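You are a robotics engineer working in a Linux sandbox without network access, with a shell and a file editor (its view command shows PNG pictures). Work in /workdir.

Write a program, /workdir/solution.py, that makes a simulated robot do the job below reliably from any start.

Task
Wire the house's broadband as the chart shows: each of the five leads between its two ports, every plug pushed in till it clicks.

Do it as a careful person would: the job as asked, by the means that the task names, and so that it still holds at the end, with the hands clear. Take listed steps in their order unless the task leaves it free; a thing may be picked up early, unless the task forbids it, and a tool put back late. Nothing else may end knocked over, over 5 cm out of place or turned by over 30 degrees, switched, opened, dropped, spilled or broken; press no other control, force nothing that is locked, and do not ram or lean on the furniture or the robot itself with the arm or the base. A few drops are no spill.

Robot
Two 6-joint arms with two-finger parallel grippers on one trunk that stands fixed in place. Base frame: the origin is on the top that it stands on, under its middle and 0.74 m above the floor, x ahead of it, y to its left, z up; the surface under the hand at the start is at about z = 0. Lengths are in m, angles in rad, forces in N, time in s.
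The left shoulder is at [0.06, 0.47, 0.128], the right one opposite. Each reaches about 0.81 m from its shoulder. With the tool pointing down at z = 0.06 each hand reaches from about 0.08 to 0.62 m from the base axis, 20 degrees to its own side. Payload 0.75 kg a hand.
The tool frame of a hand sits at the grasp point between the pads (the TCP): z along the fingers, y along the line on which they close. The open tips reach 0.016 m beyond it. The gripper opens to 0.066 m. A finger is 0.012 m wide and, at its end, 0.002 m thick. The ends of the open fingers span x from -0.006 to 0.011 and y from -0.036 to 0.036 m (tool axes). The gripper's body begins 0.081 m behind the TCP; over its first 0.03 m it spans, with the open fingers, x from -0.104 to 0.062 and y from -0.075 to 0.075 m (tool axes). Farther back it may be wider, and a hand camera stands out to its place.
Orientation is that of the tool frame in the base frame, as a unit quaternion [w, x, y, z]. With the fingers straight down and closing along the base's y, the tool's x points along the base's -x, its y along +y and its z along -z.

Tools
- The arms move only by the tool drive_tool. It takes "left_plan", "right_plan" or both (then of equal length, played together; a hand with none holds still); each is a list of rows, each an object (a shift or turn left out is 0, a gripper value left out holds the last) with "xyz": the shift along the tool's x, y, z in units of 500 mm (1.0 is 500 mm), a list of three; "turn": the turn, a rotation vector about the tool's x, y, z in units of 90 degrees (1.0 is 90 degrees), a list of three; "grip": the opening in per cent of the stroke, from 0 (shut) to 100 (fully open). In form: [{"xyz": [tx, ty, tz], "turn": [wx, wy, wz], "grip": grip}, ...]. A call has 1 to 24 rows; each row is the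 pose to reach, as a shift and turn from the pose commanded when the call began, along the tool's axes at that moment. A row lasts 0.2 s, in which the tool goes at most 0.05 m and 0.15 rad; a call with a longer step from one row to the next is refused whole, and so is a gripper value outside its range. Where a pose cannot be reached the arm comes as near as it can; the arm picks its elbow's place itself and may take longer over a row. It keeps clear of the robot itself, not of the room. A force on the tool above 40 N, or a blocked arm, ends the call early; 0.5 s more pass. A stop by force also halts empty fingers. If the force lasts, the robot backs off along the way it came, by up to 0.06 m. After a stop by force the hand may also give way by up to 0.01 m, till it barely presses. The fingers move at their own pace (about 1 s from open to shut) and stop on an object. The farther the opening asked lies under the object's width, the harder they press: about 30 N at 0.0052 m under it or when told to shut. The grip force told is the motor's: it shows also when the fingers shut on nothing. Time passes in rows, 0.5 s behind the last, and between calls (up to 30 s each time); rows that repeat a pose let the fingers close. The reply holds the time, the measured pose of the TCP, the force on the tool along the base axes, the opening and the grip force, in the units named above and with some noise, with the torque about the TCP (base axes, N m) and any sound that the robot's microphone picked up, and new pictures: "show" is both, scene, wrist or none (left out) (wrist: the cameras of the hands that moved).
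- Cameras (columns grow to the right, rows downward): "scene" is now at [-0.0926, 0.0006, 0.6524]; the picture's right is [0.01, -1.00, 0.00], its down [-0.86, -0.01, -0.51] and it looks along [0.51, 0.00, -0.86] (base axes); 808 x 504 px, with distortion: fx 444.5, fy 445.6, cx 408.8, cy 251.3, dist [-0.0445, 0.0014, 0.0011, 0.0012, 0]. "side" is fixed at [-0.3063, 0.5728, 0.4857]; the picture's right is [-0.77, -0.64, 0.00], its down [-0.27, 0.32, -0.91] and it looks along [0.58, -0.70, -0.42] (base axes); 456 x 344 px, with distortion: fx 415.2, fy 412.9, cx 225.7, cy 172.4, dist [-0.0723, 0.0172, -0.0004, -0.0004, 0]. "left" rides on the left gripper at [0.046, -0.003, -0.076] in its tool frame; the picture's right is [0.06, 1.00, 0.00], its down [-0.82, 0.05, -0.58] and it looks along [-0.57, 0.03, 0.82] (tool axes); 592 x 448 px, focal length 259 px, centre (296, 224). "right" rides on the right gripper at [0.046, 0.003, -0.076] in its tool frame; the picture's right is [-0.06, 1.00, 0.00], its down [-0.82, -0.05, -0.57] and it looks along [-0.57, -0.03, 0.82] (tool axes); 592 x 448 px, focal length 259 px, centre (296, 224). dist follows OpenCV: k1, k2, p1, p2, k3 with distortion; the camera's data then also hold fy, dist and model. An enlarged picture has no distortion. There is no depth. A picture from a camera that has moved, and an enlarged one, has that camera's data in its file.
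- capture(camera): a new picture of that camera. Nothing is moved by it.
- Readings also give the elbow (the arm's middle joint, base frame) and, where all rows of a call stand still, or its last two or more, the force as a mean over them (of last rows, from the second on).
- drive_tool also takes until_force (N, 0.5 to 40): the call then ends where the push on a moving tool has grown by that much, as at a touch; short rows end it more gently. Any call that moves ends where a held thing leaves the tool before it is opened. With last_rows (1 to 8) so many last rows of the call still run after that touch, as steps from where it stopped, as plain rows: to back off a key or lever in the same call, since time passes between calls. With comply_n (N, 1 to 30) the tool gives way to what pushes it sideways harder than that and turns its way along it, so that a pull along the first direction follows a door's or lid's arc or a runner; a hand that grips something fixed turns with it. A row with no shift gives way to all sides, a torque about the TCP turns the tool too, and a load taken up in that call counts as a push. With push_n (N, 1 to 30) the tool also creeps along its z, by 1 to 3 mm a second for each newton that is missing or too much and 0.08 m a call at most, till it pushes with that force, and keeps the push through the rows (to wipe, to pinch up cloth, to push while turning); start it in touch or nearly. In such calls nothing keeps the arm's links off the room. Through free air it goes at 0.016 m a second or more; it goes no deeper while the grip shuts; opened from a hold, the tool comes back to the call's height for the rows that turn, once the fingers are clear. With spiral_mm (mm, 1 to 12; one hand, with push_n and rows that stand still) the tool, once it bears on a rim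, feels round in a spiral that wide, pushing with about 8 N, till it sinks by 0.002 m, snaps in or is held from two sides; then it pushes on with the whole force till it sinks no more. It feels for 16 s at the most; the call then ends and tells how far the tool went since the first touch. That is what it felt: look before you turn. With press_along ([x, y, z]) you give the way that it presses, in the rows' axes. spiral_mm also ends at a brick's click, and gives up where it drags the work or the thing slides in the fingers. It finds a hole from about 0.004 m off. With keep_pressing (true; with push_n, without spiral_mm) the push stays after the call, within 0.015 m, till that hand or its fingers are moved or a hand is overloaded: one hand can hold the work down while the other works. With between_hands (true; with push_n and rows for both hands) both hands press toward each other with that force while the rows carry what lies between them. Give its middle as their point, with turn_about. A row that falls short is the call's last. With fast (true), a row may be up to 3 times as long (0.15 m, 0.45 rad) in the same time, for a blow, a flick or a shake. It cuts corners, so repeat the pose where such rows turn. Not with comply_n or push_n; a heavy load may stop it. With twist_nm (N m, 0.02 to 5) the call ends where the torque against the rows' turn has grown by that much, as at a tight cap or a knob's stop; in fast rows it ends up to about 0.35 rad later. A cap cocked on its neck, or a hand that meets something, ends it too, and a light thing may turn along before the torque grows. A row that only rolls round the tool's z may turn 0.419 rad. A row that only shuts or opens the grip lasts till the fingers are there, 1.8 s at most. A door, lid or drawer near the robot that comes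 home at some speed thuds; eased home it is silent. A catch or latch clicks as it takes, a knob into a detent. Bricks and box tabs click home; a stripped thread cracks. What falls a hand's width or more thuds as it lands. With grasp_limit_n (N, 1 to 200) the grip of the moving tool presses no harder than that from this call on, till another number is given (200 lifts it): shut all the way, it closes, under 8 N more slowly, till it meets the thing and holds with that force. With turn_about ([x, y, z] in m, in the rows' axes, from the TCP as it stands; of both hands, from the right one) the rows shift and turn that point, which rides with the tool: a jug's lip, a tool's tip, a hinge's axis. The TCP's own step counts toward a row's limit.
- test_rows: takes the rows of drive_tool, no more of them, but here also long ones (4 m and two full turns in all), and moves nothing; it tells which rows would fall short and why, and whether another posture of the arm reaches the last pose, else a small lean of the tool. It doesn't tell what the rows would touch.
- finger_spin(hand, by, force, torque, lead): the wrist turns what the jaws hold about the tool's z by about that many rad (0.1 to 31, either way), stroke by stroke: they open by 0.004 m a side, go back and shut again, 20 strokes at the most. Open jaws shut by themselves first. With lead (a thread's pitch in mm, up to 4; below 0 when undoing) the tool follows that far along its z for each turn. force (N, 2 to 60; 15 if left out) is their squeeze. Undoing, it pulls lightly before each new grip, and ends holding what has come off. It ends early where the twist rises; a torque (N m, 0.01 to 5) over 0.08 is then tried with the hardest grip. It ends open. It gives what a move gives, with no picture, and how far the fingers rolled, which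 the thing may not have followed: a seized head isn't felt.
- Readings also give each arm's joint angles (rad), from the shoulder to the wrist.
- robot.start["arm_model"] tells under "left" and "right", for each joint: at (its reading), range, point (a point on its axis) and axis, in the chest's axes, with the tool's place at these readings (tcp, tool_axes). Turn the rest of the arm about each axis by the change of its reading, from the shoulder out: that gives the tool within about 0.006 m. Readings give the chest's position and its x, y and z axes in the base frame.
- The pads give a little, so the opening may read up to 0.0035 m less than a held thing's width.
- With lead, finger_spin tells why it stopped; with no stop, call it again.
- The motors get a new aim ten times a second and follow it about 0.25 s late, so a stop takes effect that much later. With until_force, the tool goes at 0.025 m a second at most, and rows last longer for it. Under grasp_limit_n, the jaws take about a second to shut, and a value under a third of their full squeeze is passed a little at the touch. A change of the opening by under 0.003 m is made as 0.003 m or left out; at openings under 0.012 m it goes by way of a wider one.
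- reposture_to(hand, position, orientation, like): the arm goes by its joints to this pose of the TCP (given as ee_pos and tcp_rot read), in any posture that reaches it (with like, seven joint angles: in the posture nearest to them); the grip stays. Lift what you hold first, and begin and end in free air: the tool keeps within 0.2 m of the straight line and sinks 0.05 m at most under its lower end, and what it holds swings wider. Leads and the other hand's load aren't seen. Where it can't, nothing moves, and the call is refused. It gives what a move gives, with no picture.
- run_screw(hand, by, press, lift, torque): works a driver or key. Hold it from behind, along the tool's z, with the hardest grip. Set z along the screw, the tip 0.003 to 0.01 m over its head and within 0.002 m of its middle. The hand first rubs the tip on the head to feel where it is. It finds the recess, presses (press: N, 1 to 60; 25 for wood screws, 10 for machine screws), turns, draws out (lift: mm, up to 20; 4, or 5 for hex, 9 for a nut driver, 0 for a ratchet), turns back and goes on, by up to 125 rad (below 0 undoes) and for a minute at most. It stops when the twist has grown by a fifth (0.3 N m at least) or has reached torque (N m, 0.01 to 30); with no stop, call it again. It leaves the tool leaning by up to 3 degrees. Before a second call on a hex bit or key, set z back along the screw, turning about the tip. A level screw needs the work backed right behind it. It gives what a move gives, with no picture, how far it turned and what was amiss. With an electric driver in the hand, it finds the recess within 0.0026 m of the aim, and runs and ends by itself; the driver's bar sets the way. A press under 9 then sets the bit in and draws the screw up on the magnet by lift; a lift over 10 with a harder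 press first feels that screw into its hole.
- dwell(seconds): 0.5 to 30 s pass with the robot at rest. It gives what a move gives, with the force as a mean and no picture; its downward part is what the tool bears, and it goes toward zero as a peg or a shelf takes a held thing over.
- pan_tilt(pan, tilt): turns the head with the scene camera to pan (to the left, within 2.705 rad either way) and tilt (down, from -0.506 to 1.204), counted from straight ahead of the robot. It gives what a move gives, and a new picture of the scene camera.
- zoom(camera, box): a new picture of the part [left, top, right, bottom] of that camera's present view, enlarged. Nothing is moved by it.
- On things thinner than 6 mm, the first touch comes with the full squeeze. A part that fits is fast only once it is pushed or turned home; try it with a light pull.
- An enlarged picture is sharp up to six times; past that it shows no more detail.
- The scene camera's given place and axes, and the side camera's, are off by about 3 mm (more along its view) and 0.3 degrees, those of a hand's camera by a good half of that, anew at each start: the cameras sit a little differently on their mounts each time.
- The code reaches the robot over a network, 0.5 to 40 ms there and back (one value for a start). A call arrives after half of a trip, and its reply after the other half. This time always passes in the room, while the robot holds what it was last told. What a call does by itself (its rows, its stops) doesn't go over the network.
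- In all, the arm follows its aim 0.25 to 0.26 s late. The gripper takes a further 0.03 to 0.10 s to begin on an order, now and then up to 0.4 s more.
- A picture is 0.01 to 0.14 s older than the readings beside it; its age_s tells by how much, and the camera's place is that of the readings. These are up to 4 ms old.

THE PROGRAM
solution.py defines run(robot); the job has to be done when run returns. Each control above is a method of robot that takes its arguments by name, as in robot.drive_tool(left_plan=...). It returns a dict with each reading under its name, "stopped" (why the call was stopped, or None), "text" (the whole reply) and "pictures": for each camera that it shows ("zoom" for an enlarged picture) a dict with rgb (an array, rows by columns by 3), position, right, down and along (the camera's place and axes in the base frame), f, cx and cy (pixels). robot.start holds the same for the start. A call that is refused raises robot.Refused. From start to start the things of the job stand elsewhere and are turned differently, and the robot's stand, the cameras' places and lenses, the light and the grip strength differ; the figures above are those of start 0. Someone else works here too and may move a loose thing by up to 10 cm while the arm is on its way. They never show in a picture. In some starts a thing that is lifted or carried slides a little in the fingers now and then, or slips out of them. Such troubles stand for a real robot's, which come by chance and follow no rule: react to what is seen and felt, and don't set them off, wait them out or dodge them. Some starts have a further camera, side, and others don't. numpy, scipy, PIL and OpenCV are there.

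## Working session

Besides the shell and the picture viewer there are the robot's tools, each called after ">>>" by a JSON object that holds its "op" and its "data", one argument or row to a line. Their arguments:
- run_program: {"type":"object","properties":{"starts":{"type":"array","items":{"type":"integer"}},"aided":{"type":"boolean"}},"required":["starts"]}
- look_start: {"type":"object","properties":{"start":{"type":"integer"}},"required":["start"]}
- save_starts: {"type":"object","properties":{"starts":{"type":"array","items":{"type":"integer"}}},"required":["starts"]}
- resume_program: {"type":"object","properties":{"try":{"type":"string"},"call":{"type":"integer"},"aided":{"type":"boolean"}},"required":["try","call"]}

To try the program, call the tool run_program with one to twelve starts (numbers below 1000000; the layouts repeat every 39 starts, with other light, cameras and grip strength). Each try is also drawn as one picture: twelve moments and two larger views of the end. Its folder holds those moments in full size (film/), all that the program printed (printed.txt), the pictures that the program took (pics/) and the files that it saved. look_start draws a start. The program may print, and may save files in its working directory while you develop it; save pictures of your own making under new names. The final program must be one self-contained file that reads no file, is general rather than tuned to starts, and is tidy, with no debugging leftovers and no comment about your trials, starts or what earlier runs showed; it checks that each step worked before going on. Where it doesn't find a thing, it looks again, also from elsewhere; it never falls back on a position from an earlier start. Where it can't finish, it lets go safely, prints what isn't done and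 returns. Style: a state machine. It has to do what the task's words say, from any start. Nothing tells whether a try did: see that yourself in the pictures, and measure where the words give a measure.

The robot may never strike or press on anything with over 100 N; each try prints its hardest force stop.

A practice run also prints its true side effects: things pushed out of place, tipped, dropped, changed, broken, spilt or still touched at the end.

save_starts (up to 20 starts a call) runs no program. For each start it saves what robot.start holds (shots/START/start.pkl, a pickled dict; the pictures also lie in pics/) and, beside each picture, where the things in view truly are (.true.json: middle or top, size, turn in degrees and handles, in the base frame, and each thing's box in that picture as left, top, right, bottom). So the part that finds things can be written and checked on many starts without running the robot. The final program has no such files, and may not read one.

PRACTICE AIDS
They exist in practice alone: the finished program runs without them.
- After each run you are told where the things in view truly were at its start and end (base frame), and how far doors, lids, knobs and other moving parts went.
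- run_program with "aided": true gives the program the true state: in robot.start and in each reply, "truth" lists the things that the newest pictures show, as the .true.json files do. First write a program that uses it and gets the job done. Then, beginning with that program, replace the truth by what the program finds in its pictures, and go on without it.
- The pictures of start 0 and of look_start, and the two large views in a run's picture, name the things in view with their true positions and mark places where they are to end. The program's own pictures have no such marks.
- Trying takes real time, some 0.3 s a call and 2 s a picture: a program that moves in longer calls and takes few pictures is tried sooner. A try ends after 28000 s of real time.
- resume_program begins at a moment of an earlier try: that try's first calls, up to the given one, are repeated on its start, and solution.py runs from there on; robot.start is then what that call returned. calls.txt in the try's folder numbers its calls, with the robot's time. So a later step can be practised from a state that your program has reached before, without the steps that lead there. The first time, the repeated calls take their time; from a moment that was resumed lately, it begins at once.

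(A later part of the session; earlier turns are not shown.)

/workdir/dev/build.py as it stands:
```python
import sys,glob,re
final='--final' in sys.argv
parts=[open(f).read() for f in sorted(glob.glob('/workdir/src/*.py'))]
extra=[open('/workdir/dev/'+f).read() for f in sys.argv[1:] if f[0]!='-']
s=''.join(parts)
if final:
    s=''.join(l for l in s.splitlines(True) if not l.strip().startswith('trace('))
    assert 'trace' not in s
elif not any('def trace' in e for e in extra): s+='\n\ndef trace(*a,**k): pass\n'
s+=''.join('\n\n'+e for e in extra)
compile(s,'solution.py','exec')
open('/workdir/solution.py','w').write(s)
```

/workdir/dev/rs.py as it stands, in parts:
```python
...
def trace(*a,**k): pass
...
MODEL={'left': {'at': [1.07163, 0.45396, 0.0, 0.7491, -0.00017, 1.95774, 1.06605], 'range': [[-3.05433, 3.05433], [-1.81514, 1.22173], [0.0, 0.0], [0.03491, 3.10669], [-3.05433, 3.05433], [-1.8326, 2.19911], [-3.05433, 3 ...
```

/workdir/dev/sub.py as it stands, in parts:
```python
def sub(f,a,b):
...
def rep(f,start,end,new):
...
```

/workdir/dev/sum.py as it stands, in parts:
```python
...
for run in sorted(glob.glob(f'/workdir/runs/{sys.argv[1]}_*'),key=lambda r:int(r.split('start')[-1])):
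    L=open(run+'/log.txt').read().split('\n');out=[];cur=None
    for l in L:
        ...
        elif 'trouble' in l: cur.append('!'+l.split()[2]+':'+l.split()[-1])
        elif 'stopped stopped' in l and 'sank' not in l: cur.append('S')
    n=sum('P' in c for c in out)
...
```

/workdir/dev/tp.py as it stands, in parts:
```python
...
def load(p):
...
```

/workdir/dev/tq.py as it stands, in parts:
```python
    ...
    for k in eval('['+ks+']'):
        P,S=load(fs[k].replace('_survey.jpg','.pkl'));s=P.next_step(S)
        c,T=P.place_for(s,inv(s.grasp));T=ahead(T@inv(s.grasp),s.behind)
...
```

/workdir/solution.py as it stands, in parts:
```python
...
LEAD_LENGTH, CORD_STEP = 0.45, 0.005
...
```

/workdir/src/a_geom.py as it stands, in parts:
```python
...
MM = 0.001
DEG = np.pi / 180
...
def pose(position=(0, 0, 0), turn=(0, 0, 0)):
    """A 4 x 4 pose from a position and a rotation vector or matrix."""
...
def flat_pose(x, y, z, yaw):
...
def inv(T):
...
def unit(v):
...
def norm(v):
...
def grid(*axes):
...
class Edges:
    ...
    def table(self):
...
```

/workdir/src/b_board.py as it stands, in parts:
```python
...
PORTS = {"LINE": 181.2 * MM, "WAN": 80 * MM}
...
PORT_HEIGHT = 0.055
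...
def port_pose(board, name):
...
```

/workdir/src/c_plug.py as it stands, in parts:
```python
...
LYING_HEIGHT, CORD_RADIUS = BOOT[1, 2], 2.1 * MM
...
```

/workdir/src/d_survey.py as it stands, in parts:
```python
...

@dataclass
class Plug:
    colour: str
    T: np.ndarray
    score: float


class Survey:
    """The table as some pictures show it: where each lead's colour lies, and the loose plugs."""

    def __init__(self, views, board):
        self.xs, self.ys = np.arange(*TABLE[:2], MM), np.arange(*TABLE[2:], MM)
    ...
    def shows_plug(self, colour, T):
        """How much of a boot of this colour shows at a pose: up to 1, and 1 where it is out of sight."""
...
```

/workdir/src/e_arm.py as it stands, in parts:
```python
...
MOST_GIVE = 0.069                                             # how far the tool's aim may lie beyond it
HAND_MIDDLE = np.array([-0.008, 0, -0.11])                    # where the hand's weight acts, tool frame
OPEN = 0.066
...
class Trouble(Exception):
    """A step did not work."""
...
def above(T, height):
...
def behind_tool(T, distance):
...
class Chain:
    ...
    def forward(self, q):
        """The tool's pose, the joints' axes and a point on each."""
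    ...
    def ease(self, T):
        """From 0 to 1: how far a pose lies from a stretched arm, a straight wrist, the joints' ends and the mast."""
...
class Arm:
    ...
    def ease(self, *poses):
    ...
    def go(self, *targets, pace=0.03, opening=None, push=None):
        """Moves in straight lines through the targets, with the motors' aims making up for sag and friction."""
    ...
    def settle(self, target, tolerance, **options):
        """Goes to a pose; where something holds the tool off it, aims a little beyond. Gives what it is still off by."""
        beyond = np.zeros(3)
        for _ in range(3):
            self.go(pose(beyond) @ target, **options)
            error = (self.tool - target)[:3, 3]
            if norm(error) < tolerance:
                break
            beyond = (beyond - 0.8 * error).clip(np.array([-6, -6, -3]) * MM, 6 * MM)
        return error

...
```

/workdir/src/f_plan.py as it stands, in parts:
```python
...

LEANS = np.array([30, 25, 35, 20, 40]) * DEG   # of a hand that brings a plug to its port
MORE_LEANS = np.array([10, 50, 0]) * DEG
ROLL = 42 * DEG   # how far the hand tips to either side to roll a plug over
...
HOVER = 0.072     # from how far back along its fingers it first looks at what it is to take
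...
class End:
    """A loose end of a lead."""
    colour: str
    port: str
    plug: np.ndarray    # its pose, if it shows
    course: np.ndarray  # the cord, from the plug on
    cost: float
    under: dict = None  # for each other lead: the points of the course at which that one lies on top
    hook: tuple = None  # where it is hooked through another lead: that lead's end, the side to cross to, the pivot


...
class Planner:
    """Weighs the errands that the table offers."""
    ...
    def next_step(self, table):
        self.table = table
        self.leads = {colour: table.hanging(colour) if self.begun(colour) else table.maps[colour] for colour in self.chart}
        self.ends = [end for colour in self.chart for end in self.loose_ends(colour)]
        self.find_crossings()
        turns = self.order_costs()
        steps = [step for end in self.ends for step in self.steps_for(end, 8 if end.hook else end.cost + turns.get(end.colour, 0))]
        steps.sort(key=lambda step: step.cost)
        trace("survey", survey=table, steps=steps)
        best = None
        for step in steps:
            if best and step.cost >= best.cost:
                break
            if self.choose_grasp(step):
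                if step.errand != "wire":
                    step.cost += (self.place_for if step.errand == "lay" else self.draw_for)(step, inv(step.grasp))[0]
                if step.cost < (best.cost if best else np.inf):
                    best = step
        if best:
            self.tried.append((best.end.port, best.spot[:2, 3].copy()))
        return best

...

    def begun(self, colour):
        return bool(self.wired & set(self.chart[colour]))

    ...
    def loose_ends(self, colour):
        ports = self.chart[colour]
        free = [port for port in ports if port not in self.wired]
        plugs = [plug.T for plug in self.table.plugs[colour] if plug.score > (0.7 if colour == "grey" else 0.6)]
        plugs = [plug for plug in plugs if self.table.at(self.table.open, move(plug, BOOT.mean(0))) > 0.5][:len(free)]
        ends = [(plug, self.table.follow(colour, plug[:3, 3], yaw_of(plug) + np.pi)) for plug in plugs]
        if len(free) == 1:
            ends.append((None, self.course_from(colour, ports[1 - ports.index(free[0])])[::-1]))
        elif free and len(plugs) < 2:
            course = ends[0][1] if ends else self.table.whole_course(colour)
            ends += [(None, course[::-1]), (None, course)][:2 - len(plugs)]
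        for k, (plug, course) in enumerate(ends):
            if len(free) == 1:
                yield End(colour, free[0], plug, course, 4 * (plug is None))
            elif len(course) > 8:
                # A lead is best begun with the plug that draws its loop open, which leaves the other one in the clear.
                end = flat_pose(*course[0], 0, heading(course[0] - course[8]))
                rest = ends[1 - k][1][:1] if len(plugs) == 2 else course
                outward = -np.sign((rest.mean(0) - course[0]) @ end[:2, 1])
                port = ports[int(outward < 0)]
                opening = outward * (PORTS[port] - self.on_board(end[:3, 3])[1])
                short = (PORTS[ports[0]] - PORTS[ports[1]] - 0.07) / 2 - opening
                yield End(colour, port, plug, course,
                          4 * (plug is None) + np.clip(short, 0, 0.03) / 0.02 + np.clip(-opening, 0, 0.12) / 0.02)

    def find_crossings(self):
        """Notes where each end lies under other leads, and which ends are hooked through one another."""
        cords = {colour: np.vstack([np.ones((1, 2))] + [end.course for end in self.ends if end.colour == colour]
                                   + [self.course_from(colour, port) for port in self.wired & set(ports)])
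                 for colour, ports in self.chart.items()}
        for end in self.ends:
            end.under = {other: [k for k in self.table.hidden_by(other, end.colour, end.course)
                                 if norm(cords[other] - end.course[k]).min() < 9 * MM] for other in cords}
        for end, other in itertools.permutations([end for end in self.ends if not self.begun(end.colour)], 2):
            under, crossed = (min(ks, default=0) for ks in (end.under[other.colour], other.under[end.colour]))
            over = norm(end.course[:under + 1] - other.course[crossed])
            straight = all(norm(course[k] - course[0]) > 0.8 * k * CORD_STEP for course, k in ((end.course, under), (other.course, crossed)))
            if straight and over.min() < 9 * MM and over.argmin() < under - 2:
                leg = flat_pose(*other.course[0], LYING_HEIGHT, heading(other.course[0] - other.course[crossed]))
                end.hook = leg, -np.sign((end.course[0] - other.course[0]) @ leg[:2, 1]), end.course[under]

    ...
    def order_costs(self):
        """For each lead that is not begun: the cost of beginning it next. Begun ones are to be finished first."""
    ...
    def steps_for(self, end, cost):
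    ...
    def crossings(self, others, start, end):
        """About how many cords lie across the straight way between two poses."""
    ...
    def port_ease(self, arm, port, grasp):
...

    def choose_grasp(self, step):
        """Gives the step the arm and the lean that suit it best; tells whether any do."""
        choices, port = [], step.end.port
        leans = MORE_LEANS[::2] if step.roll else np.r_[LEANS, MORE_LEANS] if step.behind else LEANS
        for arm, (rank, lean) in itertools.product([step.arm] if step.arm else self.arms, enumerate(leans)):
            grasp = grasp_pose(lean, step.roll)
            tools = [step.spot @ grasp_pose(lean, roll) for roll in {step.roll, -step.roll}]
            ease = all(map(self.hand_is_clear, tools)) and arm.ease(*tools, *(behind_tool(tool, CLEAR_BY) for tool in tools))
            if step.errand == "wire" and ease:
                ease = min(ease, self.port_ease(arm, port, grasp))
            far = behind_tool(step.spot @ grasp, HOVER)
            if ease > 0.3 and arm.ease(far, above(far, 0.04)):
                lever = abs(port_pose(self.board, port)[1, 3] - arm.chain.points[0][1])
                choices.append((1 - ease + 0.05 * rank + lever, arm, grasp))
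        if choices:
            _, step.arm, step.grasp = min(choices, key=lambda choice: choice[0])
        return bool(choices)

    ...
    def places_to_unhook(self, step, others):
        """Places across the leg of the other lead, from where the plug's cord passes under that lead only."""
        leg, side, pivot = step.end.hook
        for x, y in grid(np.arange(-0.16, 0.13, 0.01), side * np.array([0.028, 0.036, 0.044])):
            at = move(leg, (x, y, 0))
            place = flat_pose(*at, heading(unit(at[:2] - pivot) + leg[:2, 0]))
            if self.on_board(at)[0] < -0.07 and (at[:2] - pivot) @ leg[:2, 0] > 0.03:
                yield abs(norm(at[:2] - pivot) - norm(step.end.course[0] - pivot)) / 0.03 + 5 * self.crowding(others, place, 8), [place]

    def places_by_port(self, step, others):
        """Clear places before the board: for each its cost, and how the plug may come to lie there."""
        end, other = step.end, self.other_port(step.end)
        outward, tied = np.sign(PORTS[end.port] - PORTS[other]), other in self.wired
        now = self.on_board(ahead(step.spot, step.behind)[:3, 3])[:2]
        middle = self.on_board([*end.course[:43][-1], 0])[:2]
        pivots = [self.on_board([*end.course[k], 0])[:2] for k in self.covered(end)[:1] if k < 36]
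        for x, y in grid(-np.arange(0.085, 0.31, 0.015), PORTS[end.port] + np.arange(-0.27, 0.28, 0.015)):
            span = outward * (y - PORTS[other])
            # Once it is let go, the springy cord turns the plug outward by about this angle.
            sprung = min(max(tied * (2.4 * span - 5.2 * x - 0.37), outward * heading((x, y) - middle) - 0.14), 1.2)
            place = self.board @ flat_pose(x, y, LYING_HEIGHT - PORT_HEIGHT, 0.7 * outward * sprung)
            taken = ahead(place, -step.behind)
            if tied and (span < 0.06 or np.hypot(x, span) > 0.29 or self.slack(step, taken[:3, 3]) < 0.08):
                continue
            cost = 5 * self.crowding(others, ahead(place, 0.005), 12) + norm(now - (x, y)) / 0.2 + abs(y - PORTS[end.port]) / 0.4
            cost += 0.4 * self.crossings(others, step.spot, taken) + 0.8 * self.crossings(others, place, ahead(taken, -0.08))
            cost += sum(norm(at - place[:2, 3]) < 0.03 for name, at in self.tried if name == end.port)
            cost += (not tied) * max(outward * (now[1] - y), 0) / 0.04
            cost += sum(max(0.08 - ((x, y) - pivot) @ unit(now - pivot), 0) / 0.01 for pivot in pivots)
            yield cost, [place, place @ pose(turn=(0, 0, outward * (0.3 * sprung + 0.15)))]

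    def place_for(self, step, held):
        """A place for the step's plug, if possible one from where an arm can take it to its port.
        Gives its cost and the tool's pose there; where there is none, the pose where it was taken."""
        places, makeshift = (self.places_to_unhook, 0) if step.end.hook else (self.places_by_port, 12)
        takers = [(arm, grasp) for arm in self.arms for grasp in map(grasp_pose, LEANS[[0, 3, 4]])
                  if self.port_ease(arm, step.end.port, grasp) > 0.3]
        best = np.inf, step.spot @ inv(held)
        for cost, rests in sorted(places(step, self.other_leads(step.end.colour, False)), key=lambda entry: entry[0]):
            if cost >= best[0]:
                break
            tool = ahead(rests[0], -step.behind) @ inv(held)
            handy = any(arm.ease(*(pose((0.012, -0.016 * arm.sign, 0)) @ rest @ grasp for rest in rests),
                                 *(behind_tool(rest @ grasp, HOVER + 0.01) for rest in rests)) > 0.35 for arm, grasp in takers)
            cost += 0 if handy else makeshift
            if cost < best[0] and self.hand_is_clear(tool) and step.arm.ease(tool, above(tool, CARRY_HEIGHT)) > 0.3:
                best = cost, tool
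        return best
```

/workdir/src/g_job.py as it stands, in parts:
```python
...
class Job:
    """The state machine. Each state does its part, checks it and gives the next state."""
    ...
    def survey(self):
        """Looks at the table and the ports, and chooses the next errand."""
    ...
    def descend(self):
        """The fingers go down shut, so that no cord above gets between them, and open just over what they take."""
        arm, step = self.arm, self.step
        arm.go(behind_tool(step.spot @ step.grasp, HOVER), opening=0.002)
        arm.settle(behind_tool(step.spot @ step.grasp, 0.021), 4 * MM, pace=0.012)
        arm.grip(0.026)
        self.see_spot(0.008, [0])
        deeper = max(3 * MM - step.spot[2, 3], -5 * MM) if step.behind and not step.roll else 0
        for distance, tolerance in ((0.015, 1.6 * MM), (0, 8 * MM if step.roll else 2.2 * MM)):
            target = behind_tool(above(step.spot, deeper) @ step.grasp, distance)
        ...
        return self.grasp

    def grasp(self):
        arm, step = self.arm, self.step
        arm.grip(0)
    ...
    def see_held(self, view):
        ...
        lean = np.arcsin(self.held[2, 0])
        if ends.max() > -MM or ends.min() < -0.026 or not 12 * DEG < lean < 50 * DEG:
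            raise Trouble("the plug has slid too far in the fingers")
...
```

View /workdir/dev/v/m2.png

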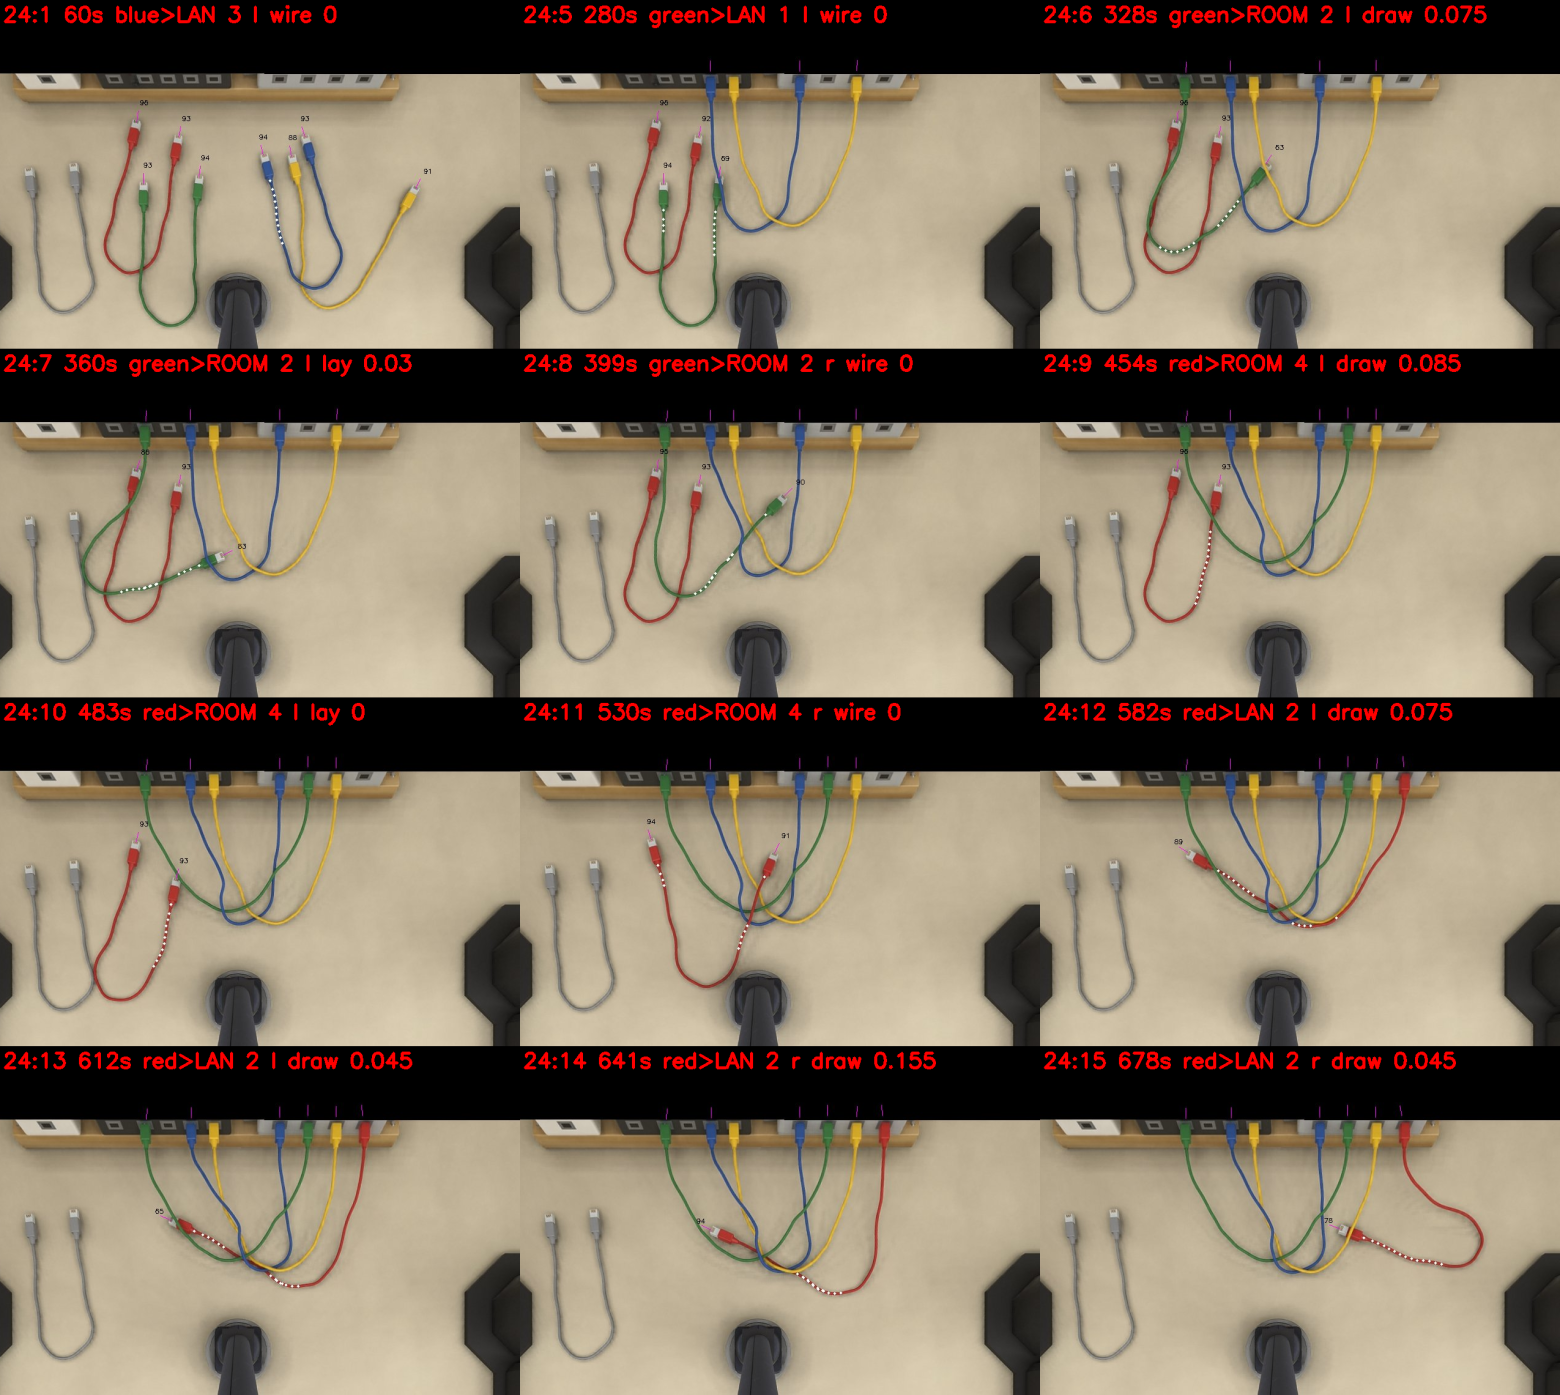

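View /workdir/dev/v/m.png

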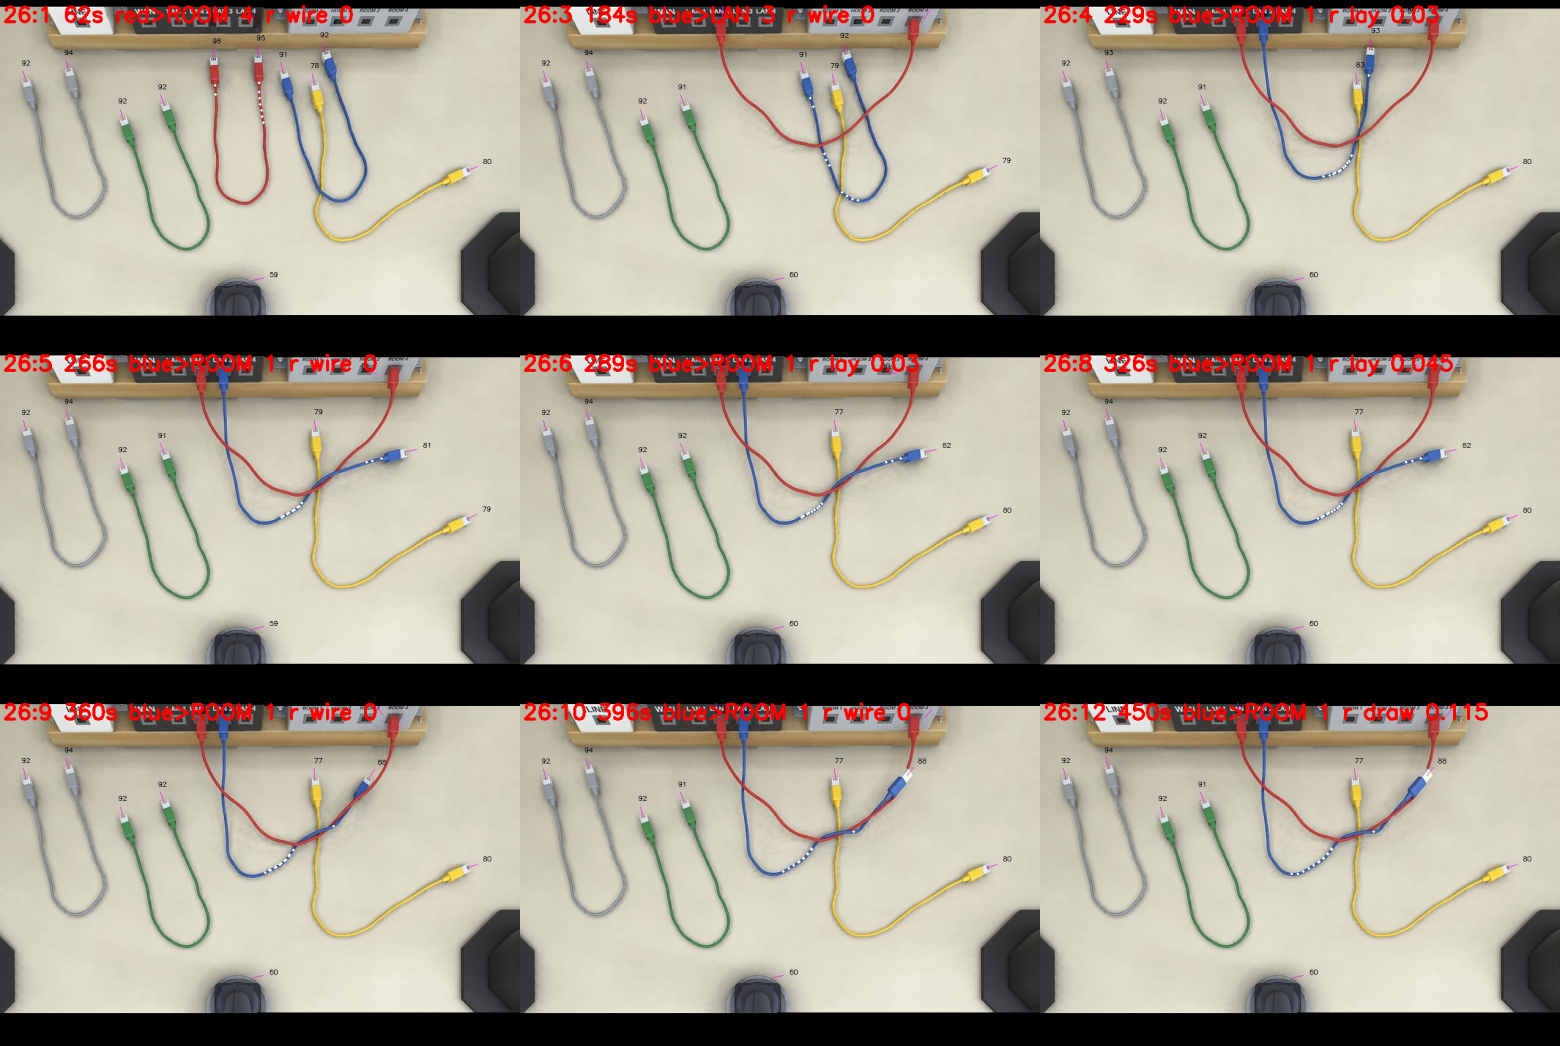

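```bash
cd /workdir/dev && cat > td.py <<'E'
from tp import *
import re
P,S=load(sorted(glob.glob('/workdir/runs/051_start22/*survey.jpg'))[0].replace('_survey.jpg','.pkl'))
F=[]
for run in sorted(sum([glob.glob(f'/workdir/runs/{r}_*') for r in sys.argv[1:]],[])):
    last=None
    for l in open(run+'/log.txt'):
        m=re.search(r' go (.) .*tcp \[(.*)\] q \[(.*)\]',l)
        if ' step ' in l: step=' '.join(l.split()[-2:])
        if m:
            q=np.array(m[3].split(),float);T=P.arms[m[1]=='r'].chain.forward(q)[0];last='lean %.0f pos %s err %s'%(np.arccos(-T[2,2])/DEG,(T[:3,3]*1000).round(),m[2])
        m=re.search(r' down \[(.*?)\] \[(.*?)\]',l)
        if m:
            e=np.array(m[1].split(),float)[:3];f=np.array(m[2].split(),float);F.append(np.r_[e,f])
            if norm(f)>11: print(run[-11:],l.split()[0],step,e,f,last)
        if 'stopped stopped' in l: print('STOP',run[-11:],l.split()[0],step,last)
F=np.array(F);print(len(F),np.percentile(F[:,5],[1,10,50,90,99]))
E
python3 td.py 050 051
```

```text
050_start16 44.3 True 0.045 [-1.1 -1.1  1.8] [-7.8 -0.1 18.9] lean 30 pos [383. 255.  18.] err -2 -3 5
050_start17 509.8 True 0.045 [-1.4 -0.6  0.9] [-10.2   2.3   9.1] lean 30 pos [393. 332.  20.] err -1 -1 1
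050_start18 231.3 True 0.045 [-2.2  0.5  3. ] [-3.4  3.  11.7] lean 29 pos [241.  14.  20.] err -5 -3 6
050_start18 520.8 True 0.055 [-1.6  0.3  2. ] [-3.8  1.  13.8] lean 29 pos [261. 133.  22.] err -4 -2 5
050_start18 559.0 False 0 [-5.4 -2.5 10.9] [-4.6 -0.5 22.7] lean 29 pos [244.  60.  29.] err -10 -11 14
050_start18 629.8 False 0 [-5.  -0.6  9.8] [-4.5 -0.9 23.3] lean 28 pos [232. 122.  31.] err -8 -10 13
050_start18 660.1 False 0 [-4.8 -0.8  9.7] [-3.9 -3.7 25.5] lean 28 pos [232. 122.  31.] err -8 -10 13
050_start18 692.4 False 0 [-1.6  0.2  1.8] [-2.3 -1.4 14.4] lean 29 pos [232. 128.  23.] err -4 -2 5
050_start20 103.4 False 0 [-1.4 -0.5  1.6] [-2.4  2.1 14.1] lean 31 pos [260. -91.  13.] err -3 3 4
050_start21 320.1 False 0 [-0.6  2.2  2.5] [ 0.4  4.  10.4] lean 42 pos [ 342. -116.   19.] err -2 7 5
STOP 050_start21 639.8 True 0.045 lean 31 pos [365. -17.  27.] err 0 0 1
050_start21 942.2 False 0 [-4.4  1.7  0.7] [-4.9  4.8  9.7] lean 36 pos [ 416. -249.   14.] err -6 10 2
050_start21 974.5 False 0 [-3.4  0.3  5.2] [ -1.  -13.4  23.6] lean 32 pos [ 244. -117.   18.] err 7 -6 8
050_start21 1008.5 False 0 [-1.1  4.7 11.5] [-2.   1.2 14.7] lean 32 pos [305.  56.  32.] err -5 10 15
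050_start21 1079.8 False 0 [-1.7 -4.   4. ] [-0.1 -5.5 14.8] lean 41 pos [264. -81.  16.] err 10 -2 7
STOP 050_start22 195.9 True 0.055 lean 19 pos [ 297. -348.   19.] err -2 0 3
STOP 050_start22 220.8 True 0.075 lean 18 pos [ 278. -355.   16.] err -2 -0 2
050_start22 247.9 True 0.095 [2.8 2.1 5. ] [-0.1 -0.3 23.6] lean 30 pos [ 267. -355.   22.] err 7 5 8
STOP 050_start22 612.0 False 0 lean 28 pos [ 214. -317.   26.] err -1 4 6
050_start23 448.4 False 0 [-1.9  0.6  0.5] [ 0.1 -4.2 10.8] lean 27 pos [382.  58.  20.] err -2 -1 1
050_start24 453.9 False 0 [-3.6  0.3  1.6] [-0.9  4.8 12.9] lean 26 pos [213.  21.  27.] err -8 5 5
050_start24 538.9 False 0 [-3.3 -1.   0.2] [-3.8 -3.9 12.4] lean 25 pos [277. 123.  20.] err -7 -8 3
050_start24 901.8 True 0.045 [1.5 2.5 7.8] [-2.8  3.2 13.7] lean 42 pos [ 77. -79.  25.] err -5 6 11
050_start24 1017.1 True 0.045 [1.1 2.7 5.7] [-2.5  5.  10. ] lean 42 pos [ 80. -60.  26.] err -6 7 9
050_start24 1135.1 True 0.055 [ 0.3 -0.8 -0.6] [  3.8 -11.   -1.1] lean 35 pos [ 163. -147.   30.] err -1 0 -1
050_start24 1233.1 True 0 [-2.3  0.3  2.2] [ 3.2  3.6 11.9] lean 30 pos [107. -67.  18.] err 6 1 5
050_start26 202.0 True 0.045 [-0.   0.4  2.2] [-6.5 -6.4 13.3] lean 31 pos [ 353. -167.   19.] err -0 0 4
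050_start26 240.3 False 0 [-1.4  1.7  1. ] [-6.2 -1.5 15.2] lean 31 pos [ 363. -118.   19.] err -3 3 3
050_start26 289.0 False 0 [-3.5  3.1  6.6] [-7.  -1.9 17.6] lean 31 pos [ 358. -107.   26.] err -7 10 10
050_start26 597.0 True 0.105 [0.1 1.  1.5] [-4.8 -7.6  7.1] lean 31 pos [223. -88.  18.] err -0 1 2
050_start26 1185.4 False 0 [-6.4  5.1  9.9] [-9.7 -3.5 21. ] lean 31 pos [ 333. -113.   20.] err -10 13 13
051_start18 241.8 lay 0.03 [-3.3  0.7  4.8] [-2.7 -2.2 14.4] lean 29 pos [259.  32.  21.] err -7 -5 8
051_start18 568.5 lay 0.03 [-3.9 -0.5  5. ] [-3.8 -3.6 19.2] lean 29 pos [276. 150.  24.] err -6 -8 8
051_start18 1027.0 lay 0.045 [-1.6  0.3  4.6] [-3.6  3.  25.2] lean 18 pos [156. 151.  21.] err -4 -2 8
051_start18 1162.3 lay 0.045 [-0.5  0.1  2.4] [-3.6  0.5 20.9] lean 29 pos [168. 189.  22.] err -1 -1 5
STOP 051_start18 1235.4 lay 0.125 lean 9 pos [111. 161.  20.] err 1 -0 8
051_start21 326.6 lay 0.03 [ 0.4 -1.   3.7] [-3.9 -7.6 14.7] lean 26 pos [267. -64.  24.] err 3 -0 7
051_start21 366.9 lay 0.03 [ 1.3 -0.1  3.7] [-4.2 -7.5 12.2] lean 26 pos [293. -66.  24.] err 1 1 7
051_start21 406.8 lay 0.03 [0.6 0.8 3.5] [-2.9 -3.2 16.9] lean 27 pos [309. -84.  24.] err -1 3 6
051_start21 555.0 lay 0.03 [0.2 0.9 2.8] [-5.4 -3.7 18.3] lean 26 pos [ 347. -157.   24.] err -1 2 6
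051_start21 595.2 lay 0.03 [0.9 0.4 3.5] [-5.6 -4.2 19.4] lean 21 pos [ 284. -164.   20.] err 1 3 6
051_start21 675.5 lay 0.03 [-0.3 -0.6  1.7] [ -5.2 -16.3  17.6] lean 30 pos [ 213. -177.   19.] err 1 -1 3
051_start21 763.8 lay 0.03 [-0.6 -2.8  2.2] [ -2.  -11.3  19.3] lean 32 pos [ 261. -133.   21.] err 7 -2 5
051_start21 806.0 lay 0.03 [ 1.  -1.6  3.1] [ -7.9 -15.1  18.9] lean 26 pos [ 272. -140.   21.] err 3 -1 6
051_start21 1225.3 lay 0.03 [-0.6 -2.5  2. ] [ 1.2 -8.4 18.7] lean 31 pos [ 208. -103.   21.] err 6 -0 5
051_start21 1269.2 lay 0.03 [ 0.3 -1.3  2.3] [ 0.  -8.  16.9] lean 31 pos [ 228. -117.   19.] err 3 0 5
051_start22 45.9 drawhook 0.065 [-1.2 -0.5  2.2] [-5.6 -9.2 18.9] lean 29 pos [ 147. -214.   19.] err -4 0 5
STOP 051_start22 77.0 drawhook 0.165 lean 29 pos [ -28. -226.   18.] err -3 -1 5
STOP 051_start22 107.9 drawhook 0.185 lean 29 pos [ -40. -242.   18.] err -1 -3 4
STOP 051_start22 136.9 drawhook 0.205 lean 28 pos [ -45. -260.   27.] err 0 -1 -1
STOP 051_start22 199.8 drawhook 0.225 lean 28 pos [ -38. -278.   25.] err 1 -0 -0
051_start22 364.9 layhook 0.055 [-1.1 -0.4  1.8] [ -1.  -13.5  21.5] lean 29 pos [  14. -246.   17.] err -2 -2 3
STOP 051_start22 365.8 layhook 0.055 lean 29 pos [  14. -246.   17.] err -2 -2 3
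STOP 051_start22 486.6 layhook 0.045 lean 29 pos [  27. -248.   16.] err -2 -2 4
051_start22 946.3 lay 0.03 [-1.2 -0.   2.9] [-4.6  3.1 29.1] lean 22 pos [ 253. -312.   17.] err -0 3 6
051_start24 380.3 lay 0.03 [ 1.  -0.6  2.7] [-1.   3.2 17.1] lean 26 pos [137.  70.  18.] err -0 -3 6
051_start24 420.6 wire 0 [-2.1  0.5  1.3] [-2.8  2.9 10.8] lean 31 pos [256. -34.  24.] err -4 3 4
051_start24 661.7 draw 0.155 [-0.2  1.1  2.3] [-4.2 -8.  18. ] lean 31 pos [119. -97.  21.] err -2 1 5
051_start24 767.6 wire 0 [-2.9  0.9  1. ] [-2.4 -9.4  9. ] lean 30 pos [243.  69.  19.] err -7 -5 3
051_start24 804.9 wire 0 [-1.5  1.   2.3] [-3.5 -1.  15.2] lean 30 pos [215.  87.  17.] err -4 -1 5
/051_start7 289.4 draw 0.045 [-0.9  1.4  2.7] [-5.9 -3.3 17.3] lean 32 pos [ 232. -150.   19.] err -3 3 6
/051_start7 321.9 lay 0.03 [-1.4  2.1  3.3] [-13.  -18.   24.3] lean 32 pos [ 218. -149.   23.] err -5 1 6
/051_start7 494.0 wire 0 [0.2 0.3 0.4] [ 2.5 10.7 -1.3] lean 26 pos [209. -20.  35.] err -0 -0 -0
/051_start8 324.8 draw 0.065 [-0.2  2.9  2.4] [-21.4 -11.5  24.4] lean 30 pos [ 329. -243.   17.] err -5 5 5
/051_start8 399.6 lay 0.095 [-2.9  0.1  2.9] [-6.4  1.3 17.3] lean 29 pos [ 323. -212.   18.] err -5 5 6
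646 [-3.06 -1.    1.7   6.9  23.46]
```

```bash
cd /workdir/dev && python3 - <<'E'
from sub import *
sub('e','''        """Goes to a pose; where something holds the tool off it, aims a little beyond. Gives what it is still off by."""''',
'''        """Goes to a pose; where something light holds the tool off it, aims a little beyond. Gives what it is still off by."""''')
sub('e','''            if norm(error) < tolerance:
                break
''','''            if norm(error) < tolerance or self.force @ unit(error) > FIRM_TOUCH:
                break
''')
sub('e','''HAND_MIDDLE =''','''FIRM_TOUCH = 12                                               # a force that the joints' friction does not explain
HAND_MIDDLE =''')
rep('g','''        for distance, tolerance in ((0.015, 1.6 * MM)''','''    def grasp(self):''','''        for distance, tolerance in np.array([(15, 1.6), (4, 5), (0, 9)] if step.behind else [(15, 1.6), (0, 2.2)]) * MM:
            target = behind_tool(above(step.spot, deeper) @ step.grasp, distance)
            error = arm.settle(target, tolerance, pace=0.004, opening=0.015 if step.behind else 0.021) @ step.spot[:3, :3]
            trace("down", np.r_[error, 0, 0, 0], arm.force)
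            if (np.abs(error) > (9 * MM if step.behind else [4 * MM, 3 * MM, 4.5 * MM])).any():
                raise Trouble("the fingers did not get down beside the lead")
            if step.behind and distance < 0.01 and arm.force[2] > FIRM_TOUCH:
                arm.go(arm.tool)
                break
        return self.grasp

''')
sub('p','LEANS = np.array([30, 25, 35, 20, 40]) * DEG   #','LEANS = np.array([30, 25, 35, 20, 40, 45]) * DEG  #')
sub('p','MORE_LEANS = np.array([10, 50, 0]) * DEG','STEEP_LEANS = np.array([10, 0]) * DEG')
sub('p','MORE_LEANS[::2] if step.roll else np.r_[LEANS, MORE_LEANS]','STEEP_LEANS if step.roll else np.r_[LEANS, STEEP_LEANS]')
sub('g','lean < 50 * DEG','lean < 54 * DEG')
sub('p','''        turns = self.order_costs()
        steps = [step for end in self.ends for step in self.steps_for(end, 8 if end.hook else end.cost + turns.get(end.colour, 0))]
''','''        turns = self.order_costs()
        hooked = {colour for end in self.ends if end.hook for colour in (end.colour, end.hook.colour)}
        steps = [step for end in self.ends for step in self.steps_for(
            end, 8 if end.hook else end.cost + turns.get(end.colour, 0) + 20 * (end.colour in hooked))]
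''')
sub('p','''@dataclass
class End:''','''@dataclass
class Hook:
    """Where a lead's end runs over a leg of another lead and then under it, like a link of a chain."""
    colour: str        # of the other lead
    leg: np.ndarray    # a frame along that leg
    side: int          # the side of the leg on which the end would lie free
    pivot: np.ndarray  # where it runs under


@dataclass
class End:''')
sub('p','''    hook: tuple = None  # where it is hooked through another lead: that lead's end, the side to cross to, the pivot
''','''    hook: Hook = None
''')
sub('p','''end.hook = leg, -np.sign((end.course[0] - other.course[0]) @ leg[:2, 1]), end.course[under]''',
'''end.hook = Hook(other.colour, leg, -np.sign((end.course[0] - other.course[0]) @ leg[:2, 1]), end.course[under])''')
sub('p','''        leg, side, pivot = step.end.hook
''','''        leg, side, pivot = step.end.hook.leg, step.end.hook.side, step.end.hook.pivot
''')
sub('p','''                yield End(colour, port, plug, course,
                          4 * (plug is None) + np.clip(short, 0, 0.03) / 0.02 + np.clip(-opening, 0, 0.12) / 0.02)
''','''                cost = 4 * (plug is None) + np.clip(short, 0, 0.03) / 0.02 + np.clip(-opening, 0, 0.12) / 0.02
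                # On its tether, the other plug has to come within reach of an arm that gets to its port.
                farthest = self.lying(-0.1, PORTS[port] - outward * 0.255, -outward * 0.85)
                yield End(colour, port, plug, course, cost + 4 * (not self.handy(self.takers(ports[int(outward > 0)]), [farthest])))
''')
sub('p','''    def begun(self, colour):''','''    def lying(self, x, y, yaw):
        """The pose of a plug on the table, from its place and heading in the board's frame."""
        return self.board @ flat_pose(x, y, LYING_HEIGHT - PORT_HEIGHT, yaw)

    def begun(self, colour):''')
sub('p','place = self.board @ flat_pose(x, y, LYING_HEIGHT - PORT_HEIGHT, 0.7 * outward * sprung)','place = self.lying(x, y, 0.7 * outward * sprung)')
sub('p','''    def choose_grasp(self, step):''','''    def takers(self, port):
        """The arms and grasps with which a plug is easily brought to this port."""
        return [(arm, grasp) for arm in self.arms for grasp in map(grasp_pose, LEANS[[0, 3, 4]])
                if self.port_ease(arm, port, grasp) > 0.3]

    @staticmethod
    def handy(takers, rests):
        """Whether one of the takers reaches a plug in all of these poses, with a little to spare."""
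        return any(arm.ease(*(pose((0.012, -0.016 * arm.sign, 0)) @ rest @ grasp for rest in rests),
                            *(behind_tool(rest @ grasp, HOVER + 0.01) for rest in rests)) > 0.35 for arm, grasp in takers)

    def choose_grasp(self, step):''')
rep('p','''        takers = [(arm, grasp) for arm in self.arms for grasp in map(grasp_pose, LEANS[[0, 3, 4]])
                  if self.port_ease(arm, step.end.port''','''        for cost, rests in sorted(''','''        takers, best = self.takers(step.end.port), (np.inf, step.spot @ inv(held))
''')
rep('p','''            handy = any(''','''            if cost < best[0] and self.hand_is_clear''','''            cost += 0 if self.handy(takers, rests) else makeshift
''')
sub('p','np.hypot(x, span) > 0.29 or','np.hypot(x, span) > 0.35 or')
sub('p','''            cost += (not tied) * max(outward * (now[1] - y), 0) / 0.04
''','''            cost += max(np.hypot(x, span) - 0.29, 0) / 0.01 if tied else max(outward * (now[1] - y), 0) / 0.04
            cost += 4 * sum(self.crossings(lead, step.spot, taken) for lead in over)  # it would wind round these
''')
sub('p','''        for x, y in grid(-np.arange(0.085''','''        over = [self.leads[colour] for colour, points in end.under.items() if min(points, default=36) < 36]
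        for x, y in grid(-np.arange(0.085''')
sub('p','''        for step in steps:
            beyond = covered''','''        # A loose lead that lies on top would be dragged along, and is better taken away first.
        dragged = min((min(points) for colour, points in end.under.items() if points and not self.begun(colour)), default=np.inf)
        steps = [step for step in steps if step.spot[0, 3] > 0.03]
        for step in steps:
            step.cost += 25 * (dragged * CORD_STEP < step.behind + 0.05)
            beyond = covered''')
E
cat > rs2.py <<'E'
import types
exec([l for l in """MODELLINE""".split('\n')][0])
class _R:
    def __init__(s,r):
        s.r=r;s.start=dict(r.start);s.start['arm_model']=MODEL
        s.start['pictures']={k:r.capture(camera=k)['pictures'][k] for k in ('left','right')}
    def __getattr__(s,k): return getattr(s.r,k)
_ns2=Planner.next_step
def _y(self,table):
    if not self.tried:
        self.wired|={p for c,ps in self.chart.items() for p in ps if table.shows_plug(c,port_pose(self.board,p))>.5}
    return _ns2(self,table)
Planner.next_step=_y
MOST_ROUNDS=10
def run(robot): Job(_R(robot)).run()
E
python3 - <<'E'
m=[l for l in open('/workdir/dev/rs.py') if l.startswith('MODEL=')][0]
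s=open('/workdir/dev/rs2.py').read().split('\n');s[1]=m.strip();open('/workdir/dev/rs2.py','w').write('\n'.join(s))
E
python3 tl.py 051_start22:0 051_start21:1,2,3 051_start26:1,4 051_start18:0 051_start24:12
```

```text
22:0 blue LAN 3 r wire0 c22.7 [('yellow', 'LAN 4')] 0.9s
21:1 red LAN 2 l wire0 c23.5 [] 0.9s
21:2 red LAN 2 r wire0 c0.0 [] 1.0s
21:3 red LAN 2 r lay30 c6.8 [] 3.0s
26:1 red ROOM 4 r wire0 c22.0 [] 0.9s
26:4 blue ROOM 1 r lay30 c7.5 [] 1.4s
18:0 grey WAN l lay0 c10.3 [('grey', 'WAN')] 1.1s
24:12 red LAN 2 l draw75 c5.0 [] 1.4s
```

View /workdir/dev/v/m.png

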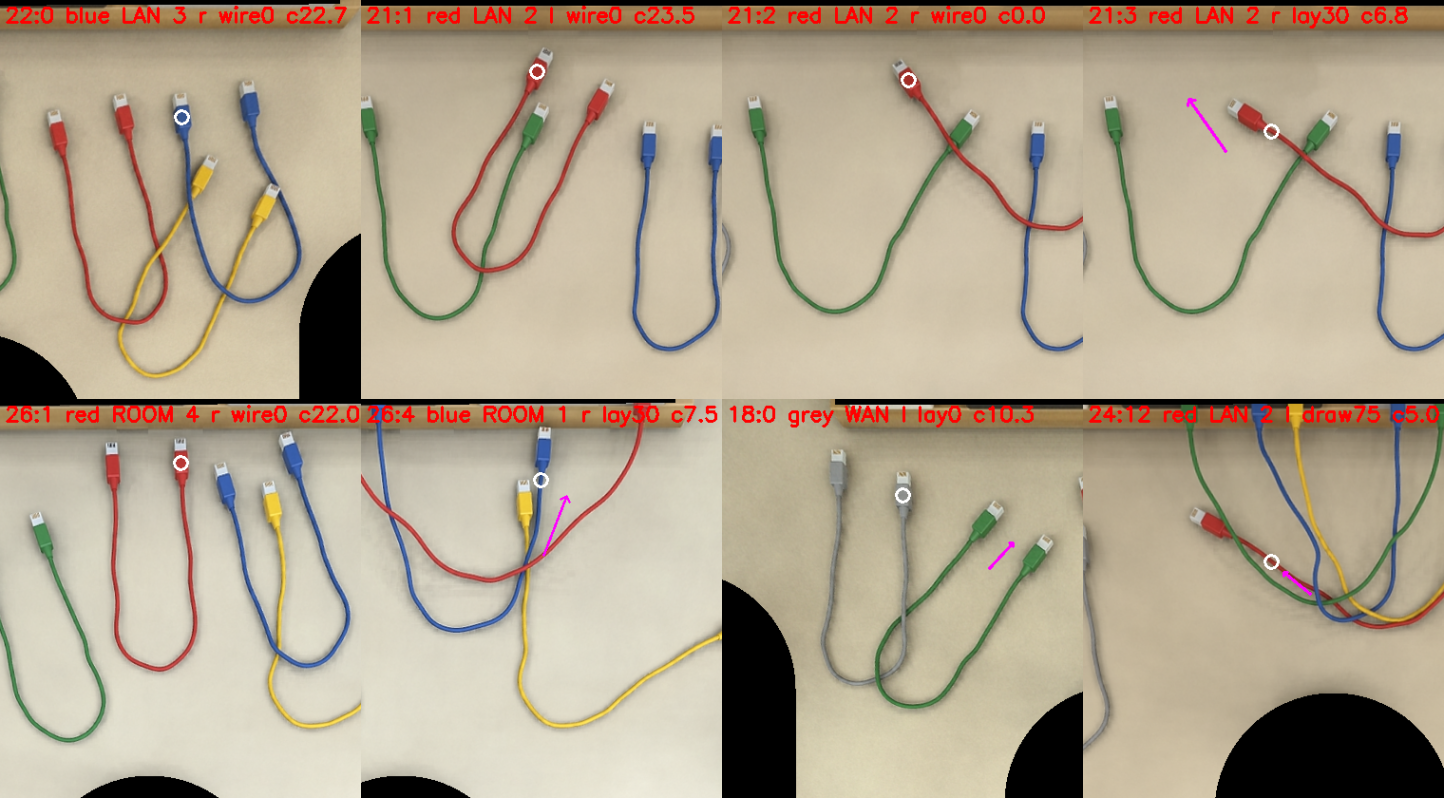

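```bash
cd /workdir && python3 dev/build.py tr.py && cd dev && python3 tl.py 2>&1 | cut -c1-100
```

```text
1 blue ROOM 1 r wire0 c22.0 [] 0.9s
3 red ROOM 4 r wire0 c22.0 [] 0.9s
4 red ROOM 4 r wire0 c22.1 [] 0.9s
5 grey LINE l wire0 c22.0 [] 0.9s
6 blue LAN 3 l wire0 c22.0 [] 1.0s
7 yellow LAN 4 r lay0 c9.6 [('yellow', 'LAN 4')] 0.9s
10 blue ROOM 1 r wire0 c22.0 [] 0.9s
11 blue LAN 3 r wire0 c22.1 [] 0.9s
8 grey WAN l lay0 c10.2 [('grey', 'WAN')] 1.1s
9 blue LAN 3 l wire0 c22.0 [] 0.9s
12 red ROOM 4 r wire0 c22.0 [] 0.9s
13 blue LAN 3 l wire0 c22.0 [] 1.0s
14 blue ROOM 1 r wire0 c22.0 [] 0.9s
15 blue ROOM 1 r wire0 c22.0 [] 0.9s
16 grey WAN l lay45 c24.8 [] 1.6s
17 red ROOM 4 r wire0 c22.4 [] 0.9s
18 grey WAN l lay0 c10.3 [('grey', 'WAN')] 1.1s
19 red ROOM 4 r wire0 c22.0 [] 0.9s
20 blue LAN 3 l wire0 c22.0 [] 0.9s
21 green ROOM 2 l lay0 c9.5 [('green', 'ROOM 2')] 0.9s
22 blue LAN 3 r wire0 c22.7 [('yellow', 'LAN 4')] 0.9s
23 red ROOM 4 r wire0 c22.0 [] 0.9s
24 yellow LAN 4 r lay0 c9.6 [('yellow', 'LAN 4')] 1.0s
25 red ROOM 4 r wire0 c22.0 [] 0.9s
26 yellow LAN 4 r lay0 c9.6 [('yellow', 'LAN 4')] 0.9s
```

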